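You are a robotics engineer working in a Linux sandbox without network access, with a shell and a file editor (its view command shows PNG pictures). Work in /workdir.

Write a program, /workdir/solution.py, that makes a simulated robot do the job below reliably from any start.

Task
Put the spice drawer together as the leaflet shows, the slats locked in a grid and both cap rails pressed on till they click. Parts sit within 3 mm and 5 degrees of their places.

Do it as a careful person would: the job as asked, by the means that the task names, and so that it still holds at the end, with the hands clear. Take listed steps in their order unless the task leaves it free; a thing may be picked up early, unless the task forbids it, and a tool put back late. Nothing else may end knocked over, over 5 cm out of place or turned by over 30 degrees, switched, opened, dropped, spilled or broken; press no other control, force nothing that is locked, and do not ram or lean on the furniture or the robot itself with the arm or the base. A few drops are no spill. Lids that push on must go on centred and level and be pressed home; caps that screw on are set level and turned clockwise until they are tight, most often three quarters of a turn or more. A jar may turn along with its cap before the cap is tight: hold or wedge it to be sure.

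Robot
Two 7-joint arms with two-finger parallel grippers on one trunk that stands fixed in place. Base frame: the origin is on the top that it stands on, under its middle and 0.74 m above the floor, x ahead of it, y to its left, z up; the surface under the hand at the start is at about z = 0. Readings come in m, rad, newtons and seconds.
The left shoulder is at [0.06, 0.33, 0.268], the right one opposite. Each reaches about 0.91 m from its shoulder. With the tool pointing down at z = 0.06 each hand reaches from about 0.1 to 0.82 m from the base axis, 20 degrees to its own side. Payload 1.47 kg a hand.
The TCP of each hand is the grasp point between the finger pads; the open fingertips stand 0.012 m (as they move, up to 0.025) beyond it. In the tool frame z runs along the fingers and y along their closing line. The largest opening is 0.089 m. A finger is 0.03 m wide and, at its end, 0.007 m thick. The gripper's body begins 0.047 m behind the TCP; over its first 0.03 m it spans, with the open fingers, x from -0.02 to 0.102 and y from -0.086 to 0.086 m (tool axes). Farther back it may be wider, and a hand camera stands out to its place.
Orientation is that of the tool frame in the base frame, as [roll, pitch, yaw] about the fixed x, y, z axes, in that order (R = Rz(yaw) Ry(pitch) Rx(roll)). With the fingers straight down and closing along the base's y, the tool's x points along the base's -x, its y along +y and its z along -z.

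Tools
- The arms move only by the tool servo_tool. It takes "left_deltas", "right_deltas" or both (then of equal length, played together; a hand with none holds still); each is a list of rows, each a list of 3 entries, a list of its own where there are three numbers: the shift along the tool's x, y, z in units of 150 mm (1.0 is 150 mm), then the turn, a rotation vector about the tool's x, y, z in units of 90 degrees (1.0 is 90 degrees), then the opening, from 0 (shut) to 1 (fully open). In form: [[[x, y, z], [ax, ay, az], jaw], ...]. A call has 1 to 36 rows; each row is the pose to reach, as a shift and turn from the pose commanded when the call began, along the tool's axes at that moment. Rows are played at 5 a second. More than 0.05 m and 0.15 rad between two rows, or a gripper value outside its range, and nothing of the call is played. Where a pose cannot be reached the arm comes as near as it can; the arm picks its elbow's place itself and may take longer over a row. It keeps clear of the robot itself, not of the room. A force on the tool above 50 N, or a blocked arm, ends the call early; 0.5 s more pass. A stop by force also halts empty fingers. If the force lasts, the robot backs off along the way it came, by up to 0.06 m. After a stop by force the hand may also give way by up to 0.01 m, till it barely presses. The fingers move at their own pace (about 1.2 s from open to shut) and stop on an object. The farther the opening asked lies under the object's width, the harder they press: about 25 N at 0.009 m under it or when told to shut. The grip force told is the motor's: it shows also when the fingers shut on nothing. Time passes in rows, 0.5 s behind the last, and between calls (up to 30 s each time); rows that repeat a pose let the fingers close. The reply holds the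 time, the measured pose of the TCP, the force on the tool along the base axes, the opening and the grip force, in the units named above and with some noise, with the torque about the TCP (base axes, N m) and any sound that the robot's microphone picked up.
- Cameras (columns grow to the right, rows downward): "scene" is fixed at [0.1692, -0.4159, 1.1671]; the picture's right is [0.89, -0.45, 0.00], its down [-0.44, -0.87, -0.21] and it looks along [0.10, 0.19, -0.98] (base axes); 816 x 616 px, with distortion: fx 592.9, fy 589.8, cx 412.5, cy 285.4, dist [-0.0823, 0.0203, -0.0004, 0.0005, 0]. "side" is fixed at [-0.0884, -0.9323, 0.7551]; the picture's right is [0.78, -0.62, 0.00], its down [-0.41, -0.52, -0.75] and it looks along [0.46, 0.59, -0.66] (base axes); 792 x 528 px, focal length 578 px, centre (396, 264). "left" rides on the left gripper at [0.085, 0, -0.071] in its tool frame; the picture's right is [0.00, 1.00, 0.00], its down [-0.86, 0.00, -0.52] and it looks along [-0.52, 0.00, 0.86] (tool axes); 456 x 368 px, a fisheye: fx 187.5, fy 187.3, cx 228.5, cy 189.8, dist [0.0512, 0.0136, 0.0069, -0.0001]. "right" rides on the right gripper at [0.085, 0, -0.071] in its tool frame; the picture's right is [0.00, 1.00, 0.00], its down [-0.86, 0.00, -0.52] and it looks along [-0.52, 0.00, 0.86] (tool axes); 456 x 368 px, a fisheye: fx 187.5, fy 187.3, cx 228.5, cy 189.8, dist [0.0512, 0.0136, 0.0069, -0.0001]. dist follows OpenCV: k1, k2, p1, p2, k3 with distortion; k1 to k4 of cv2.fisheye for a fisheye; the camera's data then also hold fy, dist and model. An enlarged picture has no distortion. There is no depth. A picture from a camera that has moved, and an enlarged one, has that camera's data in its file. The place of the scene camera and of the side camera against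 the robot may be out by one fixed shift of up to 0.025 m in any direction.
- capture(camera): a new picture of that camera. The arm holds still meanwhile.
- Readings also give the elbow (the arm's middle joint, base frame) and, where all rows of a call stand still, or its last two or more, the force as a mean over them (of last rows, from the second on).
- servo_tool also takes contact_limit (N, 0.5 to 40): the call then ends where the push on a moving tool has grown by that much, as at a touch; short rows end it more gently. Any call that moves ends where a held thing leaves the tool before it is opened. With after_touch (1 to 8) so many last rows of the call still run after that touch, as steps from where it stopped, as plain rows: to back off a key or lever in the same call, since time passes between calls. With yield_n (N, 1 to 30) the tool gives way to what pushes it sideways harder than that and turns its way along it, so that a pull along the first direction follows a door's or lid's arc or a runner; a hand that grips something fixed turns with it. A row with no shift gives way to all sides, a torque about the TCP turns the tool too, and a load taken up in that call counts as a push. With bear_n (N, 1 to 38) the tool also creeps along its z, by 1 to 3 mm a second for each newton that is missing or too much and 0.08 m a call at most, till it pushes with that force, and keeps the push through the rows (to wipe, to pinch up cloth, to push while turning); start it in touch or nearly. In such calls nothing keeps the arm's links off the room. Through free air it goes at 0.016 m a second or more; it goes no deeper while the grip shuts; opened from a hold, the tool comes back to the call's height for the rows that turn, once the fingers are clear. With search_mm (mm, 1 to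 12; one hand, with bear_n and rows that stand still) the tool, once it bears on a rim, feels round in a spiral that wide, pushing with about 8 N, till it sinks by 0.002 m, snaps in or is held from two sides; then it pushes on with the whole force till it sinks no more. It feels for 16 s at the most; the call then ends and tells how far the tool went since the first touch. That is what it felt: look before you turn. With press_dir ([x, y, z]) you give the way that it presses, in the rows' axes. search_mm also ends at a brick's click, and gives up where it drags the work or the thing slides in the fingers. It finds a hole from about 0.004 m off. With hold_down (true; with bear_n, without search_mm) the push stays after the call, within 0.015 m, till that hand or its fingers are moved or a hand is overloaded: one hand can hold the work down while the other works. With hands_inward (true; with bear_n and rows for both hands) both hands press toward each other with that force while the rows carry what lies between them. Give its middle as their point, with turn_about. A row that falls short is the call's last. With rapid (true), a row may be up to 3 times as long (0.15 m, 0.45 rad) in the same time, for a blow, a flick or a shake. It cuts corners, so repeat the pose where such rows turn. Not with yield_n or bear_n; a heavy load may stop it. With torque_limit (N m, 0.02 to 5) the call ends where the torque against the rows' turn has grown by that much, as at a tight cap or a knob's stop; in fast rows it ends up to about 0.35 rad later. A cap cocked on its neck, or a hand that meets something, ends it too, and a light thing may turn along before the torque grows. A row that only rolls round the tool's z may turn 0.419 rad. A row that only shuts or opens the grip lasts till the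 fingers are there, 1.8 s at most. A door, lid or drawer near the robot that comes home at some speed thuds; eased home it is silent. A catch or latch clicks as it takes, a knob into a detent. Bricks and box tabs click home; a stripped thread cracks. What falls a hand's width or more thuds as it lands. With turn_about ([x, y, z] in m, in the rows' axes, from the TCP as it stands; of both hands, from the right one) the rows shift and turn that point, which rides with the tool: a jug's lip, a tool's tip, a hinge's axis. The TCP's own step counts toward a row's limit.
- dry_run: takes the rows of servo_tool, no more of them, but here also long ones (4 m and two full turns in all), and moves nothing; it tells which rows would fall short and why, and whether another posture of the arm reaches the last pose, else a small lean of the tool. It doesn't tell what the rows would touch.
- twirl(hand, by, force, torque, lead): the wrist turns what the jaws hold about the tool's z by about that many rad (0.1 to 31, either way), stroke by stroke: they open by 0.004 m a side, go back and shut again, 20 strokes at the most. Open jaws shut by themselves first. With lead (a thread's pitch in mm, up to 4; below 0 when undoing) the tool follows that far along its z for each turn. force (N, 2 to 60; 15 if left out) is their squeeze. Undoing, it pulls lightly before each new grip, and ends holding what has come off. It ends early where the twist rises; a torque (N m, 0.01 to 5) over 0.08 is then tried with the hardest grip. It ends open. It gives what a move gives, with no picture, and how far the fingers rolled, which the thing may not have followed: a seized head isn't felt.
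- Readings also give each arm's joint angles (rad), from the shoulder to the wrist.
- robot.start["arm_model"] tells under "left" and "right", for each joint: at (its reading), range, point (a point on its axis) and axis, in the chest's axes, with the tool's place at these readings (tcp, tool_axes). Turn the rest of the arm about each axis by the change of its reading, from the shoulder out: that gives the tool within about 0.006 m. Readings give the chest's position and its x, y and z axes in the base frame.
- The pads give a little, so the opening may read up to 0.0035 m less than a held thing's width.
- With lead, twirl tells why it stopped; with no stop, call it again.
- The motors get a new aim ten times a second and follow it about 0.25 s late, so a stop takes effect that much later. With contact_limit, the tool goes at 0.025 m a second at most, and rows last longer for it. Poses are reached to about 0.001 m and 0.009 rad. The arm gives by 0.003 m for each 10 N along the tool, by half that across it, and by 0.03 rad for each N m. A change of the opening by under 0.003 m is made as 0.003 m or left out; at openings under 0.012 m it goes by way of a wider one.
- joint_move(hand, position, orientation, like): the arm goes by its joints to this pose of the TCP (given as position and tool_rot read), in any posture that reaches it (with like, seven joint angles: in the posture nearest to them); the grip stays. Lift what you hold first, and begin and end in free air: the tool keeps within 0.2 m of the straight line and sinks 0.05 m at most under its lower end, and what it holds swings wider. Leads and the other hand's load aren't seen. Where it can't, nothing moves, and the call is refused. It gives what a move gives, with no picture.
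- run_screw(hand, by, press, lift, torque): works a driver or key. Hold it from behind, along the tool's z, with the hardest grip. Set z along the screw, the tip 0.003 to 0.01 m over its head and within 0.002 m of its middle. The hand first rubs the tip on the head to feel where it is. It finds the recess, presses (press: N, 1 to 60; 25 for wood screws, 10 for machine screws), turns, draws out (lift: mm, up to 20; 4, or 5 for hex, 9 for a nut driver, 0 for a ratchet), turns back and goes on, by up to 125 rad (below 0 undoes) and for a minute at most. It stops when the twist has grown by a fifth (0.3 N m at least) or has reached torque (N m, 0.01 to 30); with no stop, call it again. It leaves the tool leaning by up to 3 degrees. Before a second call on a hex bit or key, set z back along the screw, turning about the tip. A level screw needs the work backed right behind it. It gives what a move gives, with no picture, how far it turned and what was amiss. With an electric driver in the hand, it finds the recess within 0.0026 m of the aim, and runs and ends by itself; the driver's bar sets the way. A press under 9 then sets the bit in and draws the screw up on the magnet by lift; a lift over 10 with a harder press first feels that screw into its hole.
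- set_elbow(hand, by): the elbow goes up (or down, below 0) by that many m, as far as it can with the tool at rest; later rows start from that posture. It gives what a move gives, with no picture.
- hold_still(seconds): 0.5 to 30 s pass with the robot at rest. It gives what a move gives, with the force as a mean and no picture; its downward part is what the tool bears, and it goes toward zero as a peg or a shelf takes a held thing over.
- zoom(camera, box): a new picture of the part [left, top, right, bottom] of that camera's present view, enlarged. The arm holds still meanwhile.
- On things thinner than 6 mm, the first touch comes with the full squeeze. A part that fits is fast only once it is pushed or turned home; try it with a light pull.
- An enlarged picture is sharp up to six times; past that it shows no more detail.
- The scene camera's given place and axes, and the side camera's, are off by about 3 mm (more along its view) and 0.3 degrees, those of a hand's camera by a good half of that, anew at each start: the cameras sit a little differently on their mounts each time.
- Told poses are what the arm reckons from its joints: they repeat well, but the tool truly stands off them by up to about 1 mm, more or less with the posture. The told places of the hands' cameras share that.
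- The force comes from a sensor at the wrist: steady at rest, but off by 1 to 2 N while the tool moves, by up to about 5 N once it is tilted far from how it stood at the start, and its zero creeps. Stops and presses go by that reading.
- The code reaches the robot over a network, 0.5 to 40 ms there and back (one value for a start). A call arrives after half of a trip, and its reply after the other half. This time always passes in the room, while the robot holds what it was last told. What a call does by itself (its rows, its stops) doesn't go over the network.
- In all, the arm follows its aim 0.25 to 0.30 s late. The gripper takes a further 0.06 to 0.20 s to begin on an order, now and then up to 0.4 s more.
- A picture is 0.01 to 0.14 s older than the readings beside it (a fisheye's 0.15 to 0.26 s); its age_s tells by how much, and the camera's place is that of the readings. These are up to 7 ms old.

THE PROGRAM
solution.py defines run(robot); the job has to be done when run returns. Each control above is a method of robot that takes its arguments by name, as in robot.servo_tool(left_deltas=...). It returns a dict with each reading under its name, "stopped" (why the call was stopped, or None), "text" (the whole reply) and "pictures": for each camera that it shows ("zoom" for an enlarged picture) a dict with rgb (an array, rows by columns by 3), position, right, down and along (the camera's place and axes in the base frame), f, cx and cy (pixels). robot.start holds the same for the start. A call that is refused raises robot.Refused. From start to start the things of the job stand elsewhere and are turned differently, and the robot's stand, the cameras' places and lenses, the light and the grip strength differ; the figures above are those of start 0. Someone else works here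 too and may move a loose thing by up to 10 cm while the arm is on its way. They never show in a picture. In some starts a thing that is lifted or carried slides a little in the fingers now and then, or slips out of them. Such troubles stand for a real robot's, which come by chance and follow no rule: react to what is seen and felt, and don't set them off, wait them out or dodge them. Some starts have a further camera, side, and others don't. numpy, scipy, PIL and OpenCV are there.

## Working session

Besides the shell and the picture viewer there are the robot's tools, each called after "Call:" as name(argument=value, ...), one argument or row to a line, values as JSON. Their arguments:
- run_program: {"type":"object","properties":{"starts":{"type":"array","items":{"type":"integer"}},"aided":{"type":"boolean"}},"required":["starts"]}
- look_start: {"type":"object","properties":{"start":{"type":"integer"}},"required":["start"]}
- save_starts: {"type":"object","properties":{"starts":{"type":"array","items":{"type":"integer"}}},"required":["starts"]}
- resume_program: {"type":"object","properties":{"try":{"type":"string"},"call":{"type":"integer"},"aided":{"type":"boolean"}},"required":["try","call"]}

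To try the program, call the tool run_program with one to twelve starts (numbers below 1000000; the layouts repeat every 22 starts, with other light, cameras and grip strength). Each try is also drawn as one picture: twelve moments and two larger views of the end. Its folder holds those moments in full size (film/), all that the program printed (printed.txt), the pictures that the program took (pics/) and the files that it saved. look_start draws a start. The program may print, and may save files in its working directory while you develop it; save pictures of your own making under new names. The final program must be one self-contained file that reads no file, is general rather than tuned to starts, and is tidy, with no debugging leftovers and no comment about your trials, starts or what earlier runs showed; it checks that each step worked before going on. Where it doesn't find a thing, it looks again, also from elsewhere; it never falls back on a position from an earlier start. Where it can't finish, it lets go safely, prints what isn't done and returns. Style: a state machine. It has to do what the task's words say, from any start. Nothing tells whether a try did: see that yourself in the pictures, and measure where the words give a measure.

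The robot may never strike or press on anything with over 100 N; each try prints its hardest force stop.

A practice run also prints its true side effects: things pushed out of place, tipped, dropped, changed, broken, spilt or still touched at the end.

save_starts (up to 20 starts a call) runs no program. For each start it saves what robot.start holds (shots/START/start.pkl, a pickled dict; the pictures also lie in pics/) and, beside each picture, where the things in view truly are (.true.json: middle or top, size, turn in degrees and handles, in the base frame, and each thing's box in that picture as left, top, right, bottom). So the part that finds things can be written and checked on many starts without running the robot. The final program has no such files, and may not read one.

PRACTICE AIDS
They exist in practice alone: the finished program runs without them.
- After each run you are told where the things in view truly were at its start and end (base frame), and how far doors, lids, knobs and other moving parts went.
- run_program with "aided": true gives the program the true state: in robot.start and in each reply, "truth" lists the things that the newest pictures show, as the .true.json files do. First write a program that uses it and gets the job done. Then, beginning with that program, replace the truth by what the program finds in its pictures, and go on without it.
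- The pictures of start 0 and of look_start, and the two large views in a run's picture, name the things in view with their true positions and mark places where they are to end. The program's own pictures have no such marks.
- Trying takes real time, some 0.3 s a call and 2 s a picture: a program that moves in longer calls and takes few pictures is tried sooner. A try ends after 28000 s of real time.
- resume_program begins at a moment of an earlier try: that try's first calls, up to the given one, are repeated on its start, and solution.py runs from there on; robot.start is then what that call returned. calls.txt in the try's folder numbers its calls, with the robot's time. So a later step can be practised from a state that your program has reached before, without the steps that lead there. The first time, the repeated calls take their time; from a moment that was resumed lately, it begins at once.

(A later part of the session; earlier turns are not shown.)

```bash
        room, wrist = self.room(self.part), arm.split(self.part.pose @ grasp.pose)[0]
        flips = [flip for flip in flips_of(self.part.shape)
                 if arm.may_reach(self.target(flip) @ grasp.pose)
                 and grasp.clears(self.target(flip), room)]
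        return min(flips, default=None,
                   key=lambda flip: abs(arm.split(self.target(flip) @ grasp.pose)[0] - wrist))

    def options(self, pose):
        """The arms and grasps that may take the part at a pose, the best first; those that bring
        a wrist near its stop come last."""
        room, grasps, ranking, cramped = self.room(self.part, BEYOND), [], [], []
        for quarter, slant in itertools.product(range(4), SLANTS):
            steep = (pose @ pose_of(turn=(quarter * PI / 2 + slant, 0, 0)))[2, 2]
            for grasp in grasps_of(self.part.shape, quarter, slant) if steep > 0.5 else ():
                tool = pose @ grasp.pose
                detour = 2 if quarter else 4 * (abs(grasp.along) > OFF_MIDDLE)
                cost = grasp.cost + 6 * (1 - steep) + detour + 0.3 * (tool[0, 0] < 0)
                arms = self.nearest_arms(apply(tool, (0, 0, -WRIST_OFFSET[1])))
                ranking += [(cost + 3 * rank, len(grasps), arm) for rank, arm in enumerate(arms)]
                grasps.append(grasp)
        clear = cache(lambda number: grasps[number].clears(pose, room))
        for _, number, arm in sorted(ranking):
            tool = pose @ grasps[number].pose
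            if (all(distance(tool, old) > 0.015 for old in self.spoilt)
                    and arm.may_reach(tool, 0.13) and clear(number)):
                if arm.may_reach(tool):
                    yield arm, grasps[number]
                else:
                    cramped.append((arm, grasps[number]))
        yield from cramped

    def plan(self):
        """Chooses the arm and the grasp for the part as it lies; tells whether there are any."""
        for arm, grasp in itertools.islice(self.options(self.part.pose), 40):
            tool, flip = self.part.pose @ grasp.pose, self.seat_flip(arm, grasp.lifted)
            seat = [] if flip is None else [raised(self.target(flip) @ grasp.lifted.pose, height)
                                            for height in (self.step.entrance + HOVER, 0)]
            self.park(self.partner(arm))
            if arm.can_reach([backed(tool, STAND_OFF), tool] + seat):
                self.arm, self.grasp, self.flip = arm, grasp, flip
                return True
        return False

    def pokes(self, way):
        """Poses of the shut fingers a little behind the part's end, to push it a level way."""
        part, yaw = self.part, np.arctan2(way[1], way[0])
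        end = -np.sign(way @ part.pose[:3, 0]) * part.shape.high[0]
        for roll, lean, share, aside, turn in itertools.product(
                (0, 0.25, -0.25, 0.45, -0.45), (0, 0.25, 0.45), (0.5, 0.2, 0.8),
                (0, 0.011, -0.011), (PI / 2, -PI / 2)):
            spot = apply(part.pose, part.shape.core.mean(axis=0) * (0, 1, 2 * share) + (end, 0, 0))
            spot[2] = max(spot[2] - 0.008, 0.0045 + 0.007 * lean + 0.0155 * abs(roll))
            yield (pose_of(spot, (0, 0, yaw))
                   @ pose_of((-0.02 - 0.02 * lean, aside, 0), (roll, 0, 0))
                   @ pose_of(turn=(0, lean, 0)) @ hand_pose((0, 0, tip_reach(0)), turn))

    def pushes(self):
        """The ways to push the part lengthwise, first those after which it can be gripped: each is
        an arm, the fingers' first pose and their shift."""
        part, room, whole = self.part, self.room(self.part, BEYOND), self.room(None, BEYOND)
        snug, hand, stirs = min(Solid(part.placed).gap(room), 0) - 2 * MM, hand_boxes(0), []
        for length, side in itertools.product((0.04, 0.055, 0.07, 0.085), (1, -1)):
            way = side * unit(part.pose[:3, 0] * (1, 1, 0))
            shifts = [pose_of(share * length * way) for share in (0.3, 0.6, 0.9, 1)]
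            if Solid(*[(shift @ part.pose, part.shape.boxes) for shift in shifts]).gap(room) < snug:
                continue
            shift = pose_of((length + RUN_UP) * way)
            pushes = [(arm, tips, shift) for tips in self.pokes(way)
                      if Solid((tips, hand), (backed(tips, 0.03), hand)).gap(whole) > 1.5 * MM
                      and Solid((shifts[1] @ tips, hand), (shift @ tips, hand)).gap(room) > 1.5 * MM
                      for arm in self.nearest_arms(part.middle) if arm.may_reach(tips)]
            if pushes and any(self.options(shifts[2] @ part.pose)):
                yield from pushes[:8]
            else:
                stirs += pushes[:8]
        yield from stirs

    def free_place(self):
        """The tool's nearest pose over a place on the table with room for its load and itself."""
        arm, shape, widest, best = self.arm, self.part.shape, 0, self.arm.aim
        others = solid_of(self.things(self.part) + [each.foot for each in self.arms])
        depth, yaw = apply(HAND_DOWN @ arm.hold, shape.corners)[:, 2].min(), arm.split(arm.aim)[1]
        spots = np.array(list(itertools.product(*[np.arange(*ends, 0.015) for ends in WORKSPACE.T],
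                                                np.arange(-2, 3) * PI / 4)))
        remoteness = np.linalg.norm(spots * (1, 1, 0.1) - (*arm.aim[:2, 3], 0), axis=1)
        for x, y, turn in spots[np.argsort(remoteness)]:
            tool = hand_pose((x, y, -depth), yaw + turn)
            ends, above = apply(tool @ arm.hold, ends_of(shape))[:, :2], raised(tool, 0.15)
            if ((ends == np.clip(ends, *WORKSPACE)).all() and arm.may_reach(tool, 0.5)
                    and distance(above, arm.kept_in_reach(above)) < MM):
                gap = arm.gaps([tool], others)[0]
                if gap > widest:
                    widest, best = gap, raised(tool, 0.025)
                if gap == CLEARANCE:
                    break
        return best

    def meetings(self):
        """The ways to pass the held part on, a right angle nearer to its top: each is the pose of
        the hand that gives, the other hand's grasp and the way round to the seat."""
        giver, taker, ways = self.arm, self.partner(self.arm), {}
        grasps = [grasp for quarter in ((0,) if self.grasp.quarter % 2 else (1, 3))
                  for grasp in grasps_of(self.part.shape, quarter)]
        for grasp, yaw in itertools.product(sorted(grasps, key=lambda grasp: grasp.cost), (PI, 0)):
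            offered = pose_of(turn=(-giver.side * PI / 4, 0, 0)) @ hand_pose((0, 0, 0), yaw)
            taken, kind = offered @ giver.hold @ grasp.pose, (grasp.quarter, grasp.pose[0, 0] > 0)
            hands = [Solid((pose, hand_boxes(width)), (pose, finger_boxes(width + 0.024)))
                     for pose, width in ((offered, giver.width), (taken, grasp.width))]
            if kind not in ways and taken[2, 2] < -0.5 and hands[0].gap(hands[1]) > HANDS_APART:
                flip = self.seat_flip(taker, grasp)
                if grasp.quarter or flip is not None:
                    ways[kind] = pose_of(-taken[:3, 3] / 2) @ offered, grasp, flip
        for turn, (offered, grasp, flip) in itertools.product((0, 0.5, -0.5, 1, -1), ways.values()):
            offered = pose_of(MEETING, (0, 0, turn)) @ offered
            if giver.may_reach(offered) and taker.may_reach(offered @ giver.hold @ grasp.pose):
                yield offered, grasp, flip

    def hover(self, inwards=0.0):
        """The tool's pose that holds the part over its seat, or drawn in by a share from there."""
        target = self.target(self.flip)
        shift = inwards * (self.frame.pose - target)[:2, 3]
        return pose_of((*shift, self.step.entrance + HOVER)) @ target @ inverse(self.arm.hold)


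# ---------------------------------------------------------------- the state machine

VISITS = 12  # how often one step may enter the same state
NUDGES = ((0, 0), (0.8, 0), (0, 1.3), (0, -1.3), (1.5, 0), (-0.9, 0), (0.8, 2), (0.8, -2))  # mm
SEATED = np.array([0.004, 0.003])  # the largest misfit, as measured, of a part in its seat


class State(Enum):
    SURVEY = auto()
    CALIBRATE = auto()
    IDENTIFY = auto()
    CHOOSE = auto()
    LOCATE = auto()
    SEARCH = auto()
    DISLODGE = auto()
    PICK = auto()
    RESTAGE = auto()
    HAND_OVER = auto()
    ALIGN = auto()
    INSERT = auto()
    PRESS = auto()
    VERIFY = auto()
    RECOVER = auto()
    INSPECT = auto()
    FINISH = auto()


class Job(Planner):
    """The state machine: each state is a method of its name that returns the next state.

    For the present part, source holds where it stood at first, misses counts searches in vain,
    caught counts how often it stuck on its way in, and away points from the end that did.
    """

    def __init__(self, robot):
        super().__init__(robot)
        self.views, self.visits = [], Counter()
        self.source, self.misses, self.caught, self.away = [], 0, 0, 1

    def run(self):
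        state = State.SURVEY
        while state is not State.FINISH and self.visits[state] < VISITS:
            self.visits[state] += 1
            try:
                state = getattr(self, state.name.lower())()
            except Dropped:
                state = State.SEARCH
            except Blocked:
                state = State.RECOVER
        self.finish()

    # ---- finding the kit

    def survey(self):
        """Looks the table over, each time from higher up, and finds the frame."""
        self.views = self.tour(0.33 + 0.03 * min(self.visits[State.SURVEY] - 1, 2))
        self.frame = self.frame or next(iter(Finder(self.views, []).find([FRAME])), None)
        if not self.frame:
            return State.SURVEY if self.visits[State.SURVEY] < 3 else State.FINISH
        return State.IDENTIFY if self.visits[State.IDENTIFY] else State.CALIBRATE

    def calibrate(self):
        """Takes both hands round the frame, to learn how their cameras sit."""
        views = [view for arm in self.arms[::-1]
                 for view in self.ring(arm, self.frame.middle, 0.22, 0.18)]
        fit_mounts(self.frame, views, self.things(self.frame))
        self.place_frame(self.frame.pose)
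        return State.IDENTIFY

    def identify(self):
        """Finds the rest of the kit in the survey's views; in the last survey also lying down."""
        last = self.visits[State.SURVEY] > 2
        finder = Finder(self.views, self.things(), np.eye(4) if last else None)
        for sure in (True, False):
            self.add(finder.find([shape for shape in self.missing() if shape is not BATTEN], sure))
        self.add(Finder(self.views, self.things()).find([BATTEN] * self.missing().count(BATTEN)))
        complete = all(shape in (LEAFLET, BATTEN) for shape in self.missing())
        return State.CHOOSE if complete or last else State.SURVEY

    # ---- getting hold of a part

    def choose(self):
        """Begins the leaflet's next step."""
        if not self.steps:
            return State.INSPECT
        self.visits.clear()
        self.part, self.spoilt, self.caught = None, [], 0
        self.part = next(iter(self.spares()), None)
        self.source = [self.part.pose] if self.part else []
        return State.LOCATE if self.part else State.SEARCH

    def locate(self):
        """Plans a grasp, and checks from close by that the part is where it was thought to be."""
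        if not self.plan():
            return State.DISLODGE if self.visits[State.SEARCH] else State.SEARCH
        arm, part, ends = self.arm, self.part, ends_of(self.part.shape)
        arm.opening = self.grasp.opening
        self.move(arm, backed(part.pose @ self.grasp.pose, STAND_OFF))
        fit = Fit(part, [arm.look(core_corners(part))], self.things(part), resting_spread(part))
        if not fit.good:
            return State.SEARCH
        moved = np.linalg.norm(apply(fit.pose, ends) - apply(part.pose, ends), axis=1)
        part.pose = fit.pose
        return State.PICK if moved.max() < 0.004 else State.LOCATE

    def search(self):
        """Looks for a part that was dropped or moved: round its last place, then everywhere."""
        lost, self.misses = self.part, self.misses + 1
        if lost in self.parts:
            self.parts.remove(lost)
        for arm in self.arms:
            arm.let_go(arm.width + 0.014)
            arm.glide(raised(arm.aim, max(0, 0.24 - arm.aim[2, 3])))
            arm.opening = FULL_OPENING
        if lost and self.misses % 3:
            height = 0.22 + 0.03 * (self.misses % 3)
            views = self.ring(self.nearest_arms(lost.middle)[0], lost.middle, height, 0.22, 7)
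        else:
            views = self.tour()
        self.refit_frame(views)
        hints = [self.target(np.eye(4))] + self.source + ([lost.pose] if lost else [])
        found = self.look_for(self.step.shape, views, hints)
        if not found:
            return State.SEARCH if self.misses < 6 else State.FINISH
        self.part, self.misses = found[0], 0
        return State.VERIFY if self.misfit(self.part, self.step).max() < 0.008 else State.LOCATE

    def dislodge(self):
        """Gets at a part that cannot be gripped: by taking its like first, else by a push."""
        stray = self.part
        in_frame = (np.abs(apply(inverse(self.frame.pose), stray.middle)) < FRAME.core[1])[:2].all()
        for spare in () if in_frame else self.spares():
            self.part = spare
            if self.plan():
                self.source = [spare.pose]
                return State.LOCATE
        self.part = stray
        for arm, tips, shift in self.pushes():
            self.park(self.partner(arm))
            if arm.can_reach([backed(tips, 0.04), tips, shift @ tips]):
                self.push(arm, tips, shift)
                return State.SEARCH
        self.spoilt = []
        return State.SEARCH if self.visits[State.DISLODGE] < 4 else State.FINISH

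    def push(self, arm, tips, shift):
        """Sets the shut fingers down behind the part, pushes it gently and draws back."""
        arm.grip(0)
        self.move(arm, backed(tips, 0.04))
        if not arm.feel(tips, 4):
            arm.feel(shift @ tips, 9)
            travel = max(0, distance(tips, arm.pose) - RUN_UP)
            self.part.pose = pose_of(travel * unit(shift[:3, 3])) @ self.part.pose
        arm.glide(blend(arm.aim, tips, 0.2))
        arm.glide(backed(arm.aim, 0.08), 0.012)

    def pick(self):
        """Grips the part and lifts it."""
        arm, grasp = self.arm, self.grasp
        if not self.close_on(arm, grasp):
            if self.visits[State.PICK] > 1:
                self.spoilt.append(self.part.pose @ grasp.pose)
            arm.glide(backed(arm.aim, STAND_OFF), 0.015)
            return State.SEARCH
        self.grasp = grasp.lifted
        arm.glide(raised(arm.aim, 0.03), 0.008)
        return self.after_grasp()

    def close_on(self, arm, grasp):
        """Goes in from the stand-off and shuts the fingers; tells whether they hold the part."""
        part, goal = self.part, self.part.pose @ grasp.pose
        arm.glide(backed(goal, 0.032), 0.015)
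        if arm.feel(goal, 5):
            if distance(arm.pose, goal) > 0.003:
                return False
            arm.glide(backed(arm.aim, 1.2 * MM))
        rest = arm.load
        arm.grip(0)
        if not grasp.lifted.width - 0.003 < arm.width < grasp.width + 0.003:
            arm.grip(grasp.opening)
            return False
        off = step_between(goal, arm.pose) * (1, 0, 1, 0, 1, 0)
        arm.take(part, inverse(grasp.lifted.pose @ pose_of(off[:3], off[3:])))
        arm.glide(arm.eased(arm.load - rest))
        return True

    def after_grasp(self):
        if self.grasp.quarter:
            return State.HAND_OVER
        return State.RESTAGE if self.flip is None else State.ALIGN

    def restage(self):
        """Puts the part down in the open, to take it anew."""
        self.move(self.arm, self.free_place())
        self.put_down(self.arm)
        return State.LOCATE

    def put_down(self, arm):
        arm.feel(raised(arm.aim, -0.3), 4)
        arm.let_go(self.grasp.width + 0.012)
        arm.glide(raised(arm.aim, STAND_OFF), 0.015)

    def hand_over(self):
        """Passes a part that is not held by its top to the other hand."""
        giver, taker, part = self.arm, self.partner(self.arm), self.part
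        self.park(taker)
        for offered, grasp, flip in self.meetings():
            if giver.can_reach([offered]):
                self.move(giver, offered)
                tool = part.pose @ grasp.pose
                if taker.can_reach([backed(tool, STAND_OFF), tool]):
                    break
        else:
            return State.RESTAGE
        taker.opening = grasp.opening
        self.move(taker, backed(tool, STAND_OFF))
        fit = Fit(part, [taker.look(core_corners(part))], [giver.hand], spread_of(3, 0.02))
        if fit.good:
            giver.take(part, inverse(giver.pose) @ fit.pose)
        if not self.close_on(taker, grasp):
            taker.glide(backed(taker.aim, STAND_OFF), 0.015)
            return State.HAND_OVER
        self.arm, self.grasp, self.flip = taker, grasp, flip
        giver.let_go(giver.width + 0.024)
        giver.glide(backed(giver.aim, STAND_OFF), 0.012)
        self.park(giver)
        self.move(taker, hand_pose(taker.aim[:3, 3], taker.split(taker.aim)[1]))
        taker.straighten()
        return self.after_grasp()

    # ---- fitting it

    def align(self):
        """Brings the part over the frame; measures the frame, and the part in the fingers."""
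        arm, hover = self.arm, self.hover(0.2)
        self.move(arm, hover)
        edge = apply(arm.pose, [(x, 0, 0) for x in (0.02, 0.12)])
        views = [arm.look(edge), arm.look(core_corners(self.frame))]
        if not self.refit_frame(views):
            views = self.ring(arm, self.frame.middle, 0.3, 0.24)
            for frame in Finder(views, self.things(self.frame, *self.fitted)).find([FRAME]):
                self.place_frame(frame.pose)
            return State.ALIGN
        self.measure_hold(views[0])
        near = distance(hover, self.hover(0.2)) < 0.01 and angle_between(hover, self.hover()) < 0.04
        return State.INSERT if near or self.visits[State.ALIGN] % 3 == 0 else State.ALIGN

    def measure_hold(self, view):
        """Finds how the part sits in the fingers: as it was taken, else tipped, else slid along."""
        arm, part = self.arm, self.part
        doubts = (((0.7 + self.caught, 0.7, 4), 0.015), ((1.5, 1.5, 8), 0.08), ((10, 1, 3), 0.015))
        for stage, (shift, tip) in enumerate(doubts):
            fit = Fit(part, [view], self.things(part), spread_of(shift, (0.004, tip, 0.004)),
                      pivot=inverse(arm.hold)[:3, 3])
            if fit.support > 0.55 and (fit.good or stage < 2):
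                arm.take(part, inverse(arm.pose) @ fit.pose)
                if fit.good or stage == self.caught == 0:
                    return

    def insert(self):
        """Lowers the part into its seat and lets go; one that sticks on the way is aligned anew."""
        arm, part = self.arm, self.part
        height, load = self.lower()
        if height > min(0.012, self.step.entrance - 0.0045):
            tipping = load[3:] @ part.pose[:3, 1]
            self.caught += 1
            self.away = np.sign(tipping) if abs(tipping) > 0.1 else self.away
            return State.ALIGN
        arm.glide(raised(arm.eased(load), GIVE * max(0, load[2])))
        arm.let_go(self.grasp.width + 0.014)
        arm.glide(backed(arm.aim, 0.04), 0.012)
        part.pose = self.target(self.flip)
        return State.PRESS if part.shape is RAIL else State.VERIFY

    def lower(self):
        """Lowers the part towards its seat, steering it through the air and then giving way to
        the grooves. Tells how high over the seat it came to rest, and the load that stopped it."""
        arm, part, entrance = self.arm, self.part, self.step.entrance
        along, across = NUDGES[self.caught % len(NUDGES)]
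        nudge = pose_of((self.away * along * MM, across * MM, 0))
        goal = self.target(self.flip) @ nudge @ inverse(arm.hold)
        ends, stalls = apply(arm.hold, ends_of(part.shape)), 0
        arm.glide(raised(goal, entrance + HOVER), 0.01)
        rest, load, height = arm.load, np.zeros(6), entrance + HOVER
        while height > -0.008 and stalls < 3:
            aside = np.linalg.norm(load[:2]) > 2.5
            drop = 0.002 if aside else 0.007 if height > entrance - 0.012 else 0.01
            aim = arm.steered(goal, ends) if height > entrance + 0.002 else arm.eased(load)
            met = arm.feel(raised(aim, -drop), 8 + 3 * stalls)
            load, height = arm.load - rest, arm.pose[2, 3] - goal[2, 3]
            borne = met or load[2] > 3 or abs(load[3:] @ part.pose[:3, 1]) > 0.25
            if borne and not 0.005 < height < entrance - 0.0045:
                break
            stalls += met or load[2] > 8
        return height, load

    @property
    def clicked(self):
        """Whether more clicks have been heard than the rails fitted so far account for."""
        rails = sum(part.shape is RAIL for part in self.fitted)
        return sum(arm.clicks for arm in self.arms) > rails

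    def press(self):
        """Presses on the part's top with the shut fingers: lightly, or on a rail till it clicks."""
        arm, part = self.arm, self.part
        top, force = part.shape.core.mean(axis=0), 34 if part.shape is RAIL else 12
        top[2] = part.shape.core[1, 2] + tip_reach(0)
        yaw = arm.split(arm.aim)[1]
        arm.grip(0)
        for along in (0, 0.07, -0.07) if part.shape is RAIL else (0,):
            touch = hand_pose(apply(part.pose, top + (along, 0, 0)), yaw)
            self.move(arm, raised(touch, 0.025))
            rest = arm.load
            arm.glide(raised(touch, 0.01))
            arm.feel(raised(arm.aim, -0.04), 5)
            for _ in range(10):
                if self.clicked or arm.load[2] - rest[2] > force:
                    break
                arm.play([raised(arm.eased(arm.load - rest), -0.002)] * 3)
            arm.glide(raised(arm.pose, 0.02), 0.01)
            if self.clicked:
                break
        return State.VERIFY

    def verify(self):
        """Ends the step if the part is seen in its seat or, for a rail, has clicked."""
        arm, part = self.arm, self.part
        arm.opening = FULL_OPENING
        above = hand_pose((*part.middle[:2], 0.21), arm.split(arm.aim)[1])
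        views = self.views_from(arm, [above @ pose_of((0, aside, 0)) for aside in (-0.07, 0.07)],
                                core_corners(part))
        if part.shape is not RAIL:
            self.refit_frame(views)
        seen = self.measure(part, self.step, views)
        if not self.clicked:
            if not seen:
                return State.SEARCH
            aside, high = self.misfit(part, self.step) > SEATED
            if aside or high or part.shape is RAIL:
                return State.LOCATE if aside or self.visits[State.PRESS] >= 2 else State.PRESS
        self.fitted[part] = inverse(self.frame.pose) @ part.pose
        self.steps.pop(0)
        arm.straighten()
        return State.CHOOSE

    # ---- mishaps and the end

    def recover(self):
        """Frees the arms after a move that was blocked, and takes the work up again."""
        for arm in self.arms:
            if distance(arm.aim, arm.home) > 0.01:
                rise = np.clip(0.3 - arm.aim[2, 3], 0, 0.04)
                arm.play(line(arm.aim, raised(arm.aim, rise), 0.01))
                arm.straighten()
        if not self.steps:
            return State.FINISH
        if self.visits[State.SURVEY]:
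            return State.SURVEY
        if not (self.arm and self.arm.held):
            return State.SEARCH
        return self.after_grasp() if self.visits[State.RECOVER] % 3 else State.RESTAGE

    def inspect(self):
        """Looks the drawer over; a step whose part is not seen in its seat counts as not done."""
        views = self.ring(self.arm, self.frame.middle, 0.24, 0.18)
        self.steps = [step for step, part in zip(STEPS, self.fitted)
                      if not self.measure(part, step, views, 0.4)
                      or (self.misfit(part, step) > SEATED + MM).any()]
        return State.FINISH

    def finish(self):
        """Puts down what is still held, takes the hands clear and reports."""
        for arm in self.arms:
            with suppress(Blocked, Dropped):
                if arm.held:
                    with suppress(Blocked):
                        self.move(arm, self.free_place())
                    self.put_down(arm)
        for arm in self.arms:
            with suppress(Blocked):
                self.park(arm)
        print("Not done: " + ", ".join(step.name for step in self.steps) if self.steps
              else "The drawer is assembled.")


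def run(robot):
    Job(robot).run()
E
python - <<'E'
from ed import *
sub(G,"HANDS_APART = 0.012\n","HANDS_APART = 0.012\nRUN_UP = 0.012  # the fingers' way till they meet a part that they push\n")
sub(V,"\n\n\ndef calibrate(frame, views, others):","\n\ndef fit_mounts(frame, views, others):")
sub(SH,"""BACK_WALL = Obstacle(pose_of((0.72, 0, 0)), np.array([box((0, 200), (-1200, 1200), (0, 1200))]))
""","""FARTHEST = 0.72  # no hand or load goes farther ahead of the base
BEYOND = Obstacle(pose_of((FARTHEST, 0, 0)), np.array([box((0, 200), (-1200, 1200), (0, 1200))]))
""")
sub(SH,"FLOOR_TOP, PANEL_TOP, WALL_TOP, RAIL_FOOT = 8.0, 78.0, 90.0, 79.0","FLOOR_TOP, PANEL_TOP, WALL_TOP, RAIL_FOOT, RACK_FOOT = 8.0, 78.0, 90.0, 79.0, 5.0")
sub(SH,"pieces = [((low - 21, high + 21), (-5, 0)),","pieces = [((low - 21, high + 21), (-RACK_FOOT, 0)),")
sub(A,"""the arm's length and the wall behind the table ask.""","""the arm's length and the workspace's far side ask.""")
sub(A,"min(BACK_WALL.pose[0, 3] - self.body","min(FARTHEST - self.body")
sub(A,"""        self.held = None
        self.grip(opening)""","""        self.held = None
        self.grip(min(opening, FULL_OPENING))""")
E
awk 'length>100{print FILENAME":"FNR": "$0}' src/*.py | cut -c5-
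```

```text
a_geometry.py:115:         ray, hit = np.nonzero(unit(rays) @ towards.T > np.where(clear > 0, np.sqrt(abs(clear)), -np.inf))
a_geometry.py:157:     def __init__(self, name, boxes, core, bulk=(), spacing=4, roll=0.0, lead=0, aside=70, handles=()):
b_shapes.py:76: UPPER_ARM = np.array([box((-55, 55), (-125, 125), (200, 340)), box((-200, 65), (-90, 90), (340, 680))])
b_shapes.py:79: CAMERA = np.array([[0, -0.855, -0.519, 0.085], [1, 0, 0, 0], [0, -0.519, 0.855, -0.071], [0, 0, 0, 1]])
c_vision.py:19:         self.told[:3] = np.column_stack([picture[k] for k in ("right", "down", "along", "position")])
c_vision.py:21:         self.focal, self.centre = float(picture["f"]), np.array([picture["cx"], picture["cy"]]) - 0.5
c_vision.py:131:             np.maximum(agreement, strengths / (1 + (offsets - moves) ** 2 / blur / 2) ** 2, out=agreement)
c_vision.py:132:         return steps[np.argmax(stride * agreement.sum(axis=1) - 0.5 * ((steps / spread) ** 2).sum(axis=1))]
c_vision.py:155:             self.match = Match(Thing(thing.shape, self.pose), views, others, narrowing * spread, pivot)
d_search.py:42:         """How much this sketch speaks for (above 0) or against an edge within blur px of each point."""
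d_search.py:53:         result[inside] = worth[self.remoteness[np.floor(angle * TURN_BINS / PI).astype(int) % TURN_BINS,
d_search.py:78:             scores = sum(other.evidence(points, ways, SHARP) for other in sketches if other is not sketch)
d_search.py:79:             before, scores, beyond = np.moveaxis(scores.reshape(*levels.shape[:2], 3, 4).mean(axis=3), 2, 0)
d_search.py:97:         if not ((aside.max(axis=1) < 0.002) & (np.linalg.norm(offsets.mean(axis=1), axis=1) < 0.08)).any():
d_search.py:111:     return [pose @ middle @ pose_of(turn=(roll, 0, 0)) @ pose_of(turn=(0, 0, flip)) @ inverse(middle)
d_search.py:133:         self.grid = [np.arange(*ends, CELL) for ends in zip(self.origin, eyes.max(axis=0) + 2 * IN_SIGHT)]
d_search.py:143:         shares = [solid.first_hit(eye, np.column_stack([x + 0 * ys, ys, 0 * ys]) - eye)[0] for x in xs]
d_search.py:156:         inner = np.clip(own, shape.core[0] + CELL, shape.core[1] - CELL) @ turns + poses[:, None, :3, 3]
d_search.py:157:         cells = np.clip((inner[..., :2] - self.origin) / CELL + 0.5, 0, np.array(self.relief.shape) - 1)
d_search.py:166:             scores[near] += (sketch.evidence(points[near], tangents[near], blur) * facing).sum(axis=1)
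d_search.py:176:             if len(kept) < count and (apart > 2 * blur * MM).all() and (apart < 0.06).sum() < count / 4:
d_search.py:186:             trials = poses[:, None] @ [middle @ pose_of(step[:3], step[3:]) @ inverse(middle) for step in steps]
d_search.py:194:         edges = np.array([pose_of(turn=(0, 0, flip)) @ pose_of(turn=(roll, 0, 0)) @ pose_of((0, -y, -z))
d_search.py:198:         for start, end in distinct([ends for ends, number, k in self.lines if self.sketches[number].free[k]][:600]):
d_search.py:199:             way, spare = unit(end - start), np.ptp(shape.core[:, 0]) + 0.01 - np.linalg.norm(end - start)
d_search.py:205:                 found = np.concatenate([found, slid(poses, spare / 2, 0.01 if self.fallen else 0.004)])
d_search.py:224:         fits, spread = [], spread_of(2.5, (0.05, 0.02, 0.01) if self.fallen else (0.015, 0.01, 0.01))
d_search.py:229:                 fit = max(fit, Fit(Thing(shape, pose), self.views, self.known, spread), key=lambda f: f.evidence)
d_search.py:230:             rivals = [Fit(Thing(shape, pose), self.views, self.known, spread_of(1.5, (0.04, 0.006, 0.006)))
d_search.py:231:                       for pose in (look_alikes(shape, fit.pose) if fit.support > 0.33 and self.fallen else ())]
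d_search.py:235:         return max(fits, default=None, key=lambda fit: (1 + 0.2 * fit.sure) * self.merit(shape, fit))
e_arm.py:57:         return Obstacle(pose_of((*self.shoulder, 0), (0, 0, self.bearing(self.pose[:3, 3]))), UPPER_ARM)
e_arm.py:67:         self.load = np.concatenate([reply[self.name + "_contact_force"], reply[self.name + "_torque"]])
e_arm.py:69:         heard = " ".join(text for text in reply.get("text", "").splitlines() if text.startswith("heard"))
e_arm.py:84:             rows.append([(shift / 0.15).tolist(), (last / (PI / 2)).tolist(), float(self.opening / FULL_OPENING)])
e_arm.py:98:                 self.aim = min(line(start, piece[-1], 0.2 * MM), key=lambda pose: distance(pose, self.pose))
e_arm.py:101:                     or distance(self.pose, self.aim) > 0.008 + 0.0004 * np.linalg.norm(self.load[:3])):
e_arm.py:108:         if not self.play([step for pair in itertools.pairwise(path) for step in line(*pair, 0.045)]):
e_arm.py:137:         """The aim, corrected so that points that ride with the tool come to stand over their goals."""
e_arm.py:139:         return self.shifted(0.7 * miss[:2], 0.5 * (self.pose[:3, :3] @ turn_between(self.pose, goal))[2])
e_arm.py:142:         return pose_of(self.aim[:3, 3] + (*shift, 0), (0, 0, twist)) @ pose_of(-self.aim[:3, 3]) @ self.aim
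e_arm.py:163:             pose = pose_of((*unit(pose[:2, 3] - self.shoulder) * min(self.slack(pose), 0), 0)) @ pose
e_arm.py:178:             pose = pose_of((*unit(offset) * max(NEAREST + 0.05 - np.linalg.norm(offset), 0), 0)) @ pose
e_arm.py:183:         first, last = (np.array([np.linalg.norm(pose[:2, 3] - self.shoulder), self.bearing(pose[:3, 3]),
e_arm.py:188:         count = int(np.ceil(max(length / step, (abs(change[3]) + np.linalg.norm(change[4:])) / 0.13, 1)))
e_arm.py:189:         return [hand_pose((*(self.shoulder + radius * np.array([np.cos(bearing), np.sin(bearing)])), z), yaw)
e_arm.py:238:         return View(self.robot.zoom(camera=self.name, box=window.tolist())["pictures"]["zoom"], self)
f_grasps.py:40:     return pose_of(turn=(slant, 0, 0)) @ hand_pose((0, -skew / 2, tip_reach(span) - bite - drop / 2), yaw), span
f_grasps.py:46:     turn, solid, grasps = pose_of(turn=(quarter * PI / 2, 0, 0)), Solid((np.eye(4), shape.boxes)), []
f_grasps.py:53:         bites = [bite * MM for bite in (26, 19, 14, 11.5, 8, 4.7)[2 * bool(slant):] if bite * MM < height + 0.008]
f_grasps.py:55:                 (0, PI), np.arange(-count, count + 1) * pitch, enumerate(bites[:3 if slant else 5])):
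f_grasps.py:57:             (pose, span), (straight, _) = (jaws_on(width, height, bite, angle, yaw) for angle in (slant, 0))
f_grasps.py:58:             if span + 6 * MM > FULL_OPENING or Solid((top @ pose, hand_boxes(span + 4 * MM))).gap(solid) < 1.5 * MM:
f_grasps.py:60:             off = abs(abs(along) - shape.aside) / 2 if quarter else abs(along * np.cos(yaw) + shape.lead)
f_grasps.py:61:             in_line = Grasp(top @ straight, width, width + 0.012, quarter, along, 0) if swings else None
f_grasps.py:63:                              off / 0.02 + 0.6 * shallow + 0.5 * narrow + (10 + 8 * abs(slant)) * bool(slant), in_line)
```

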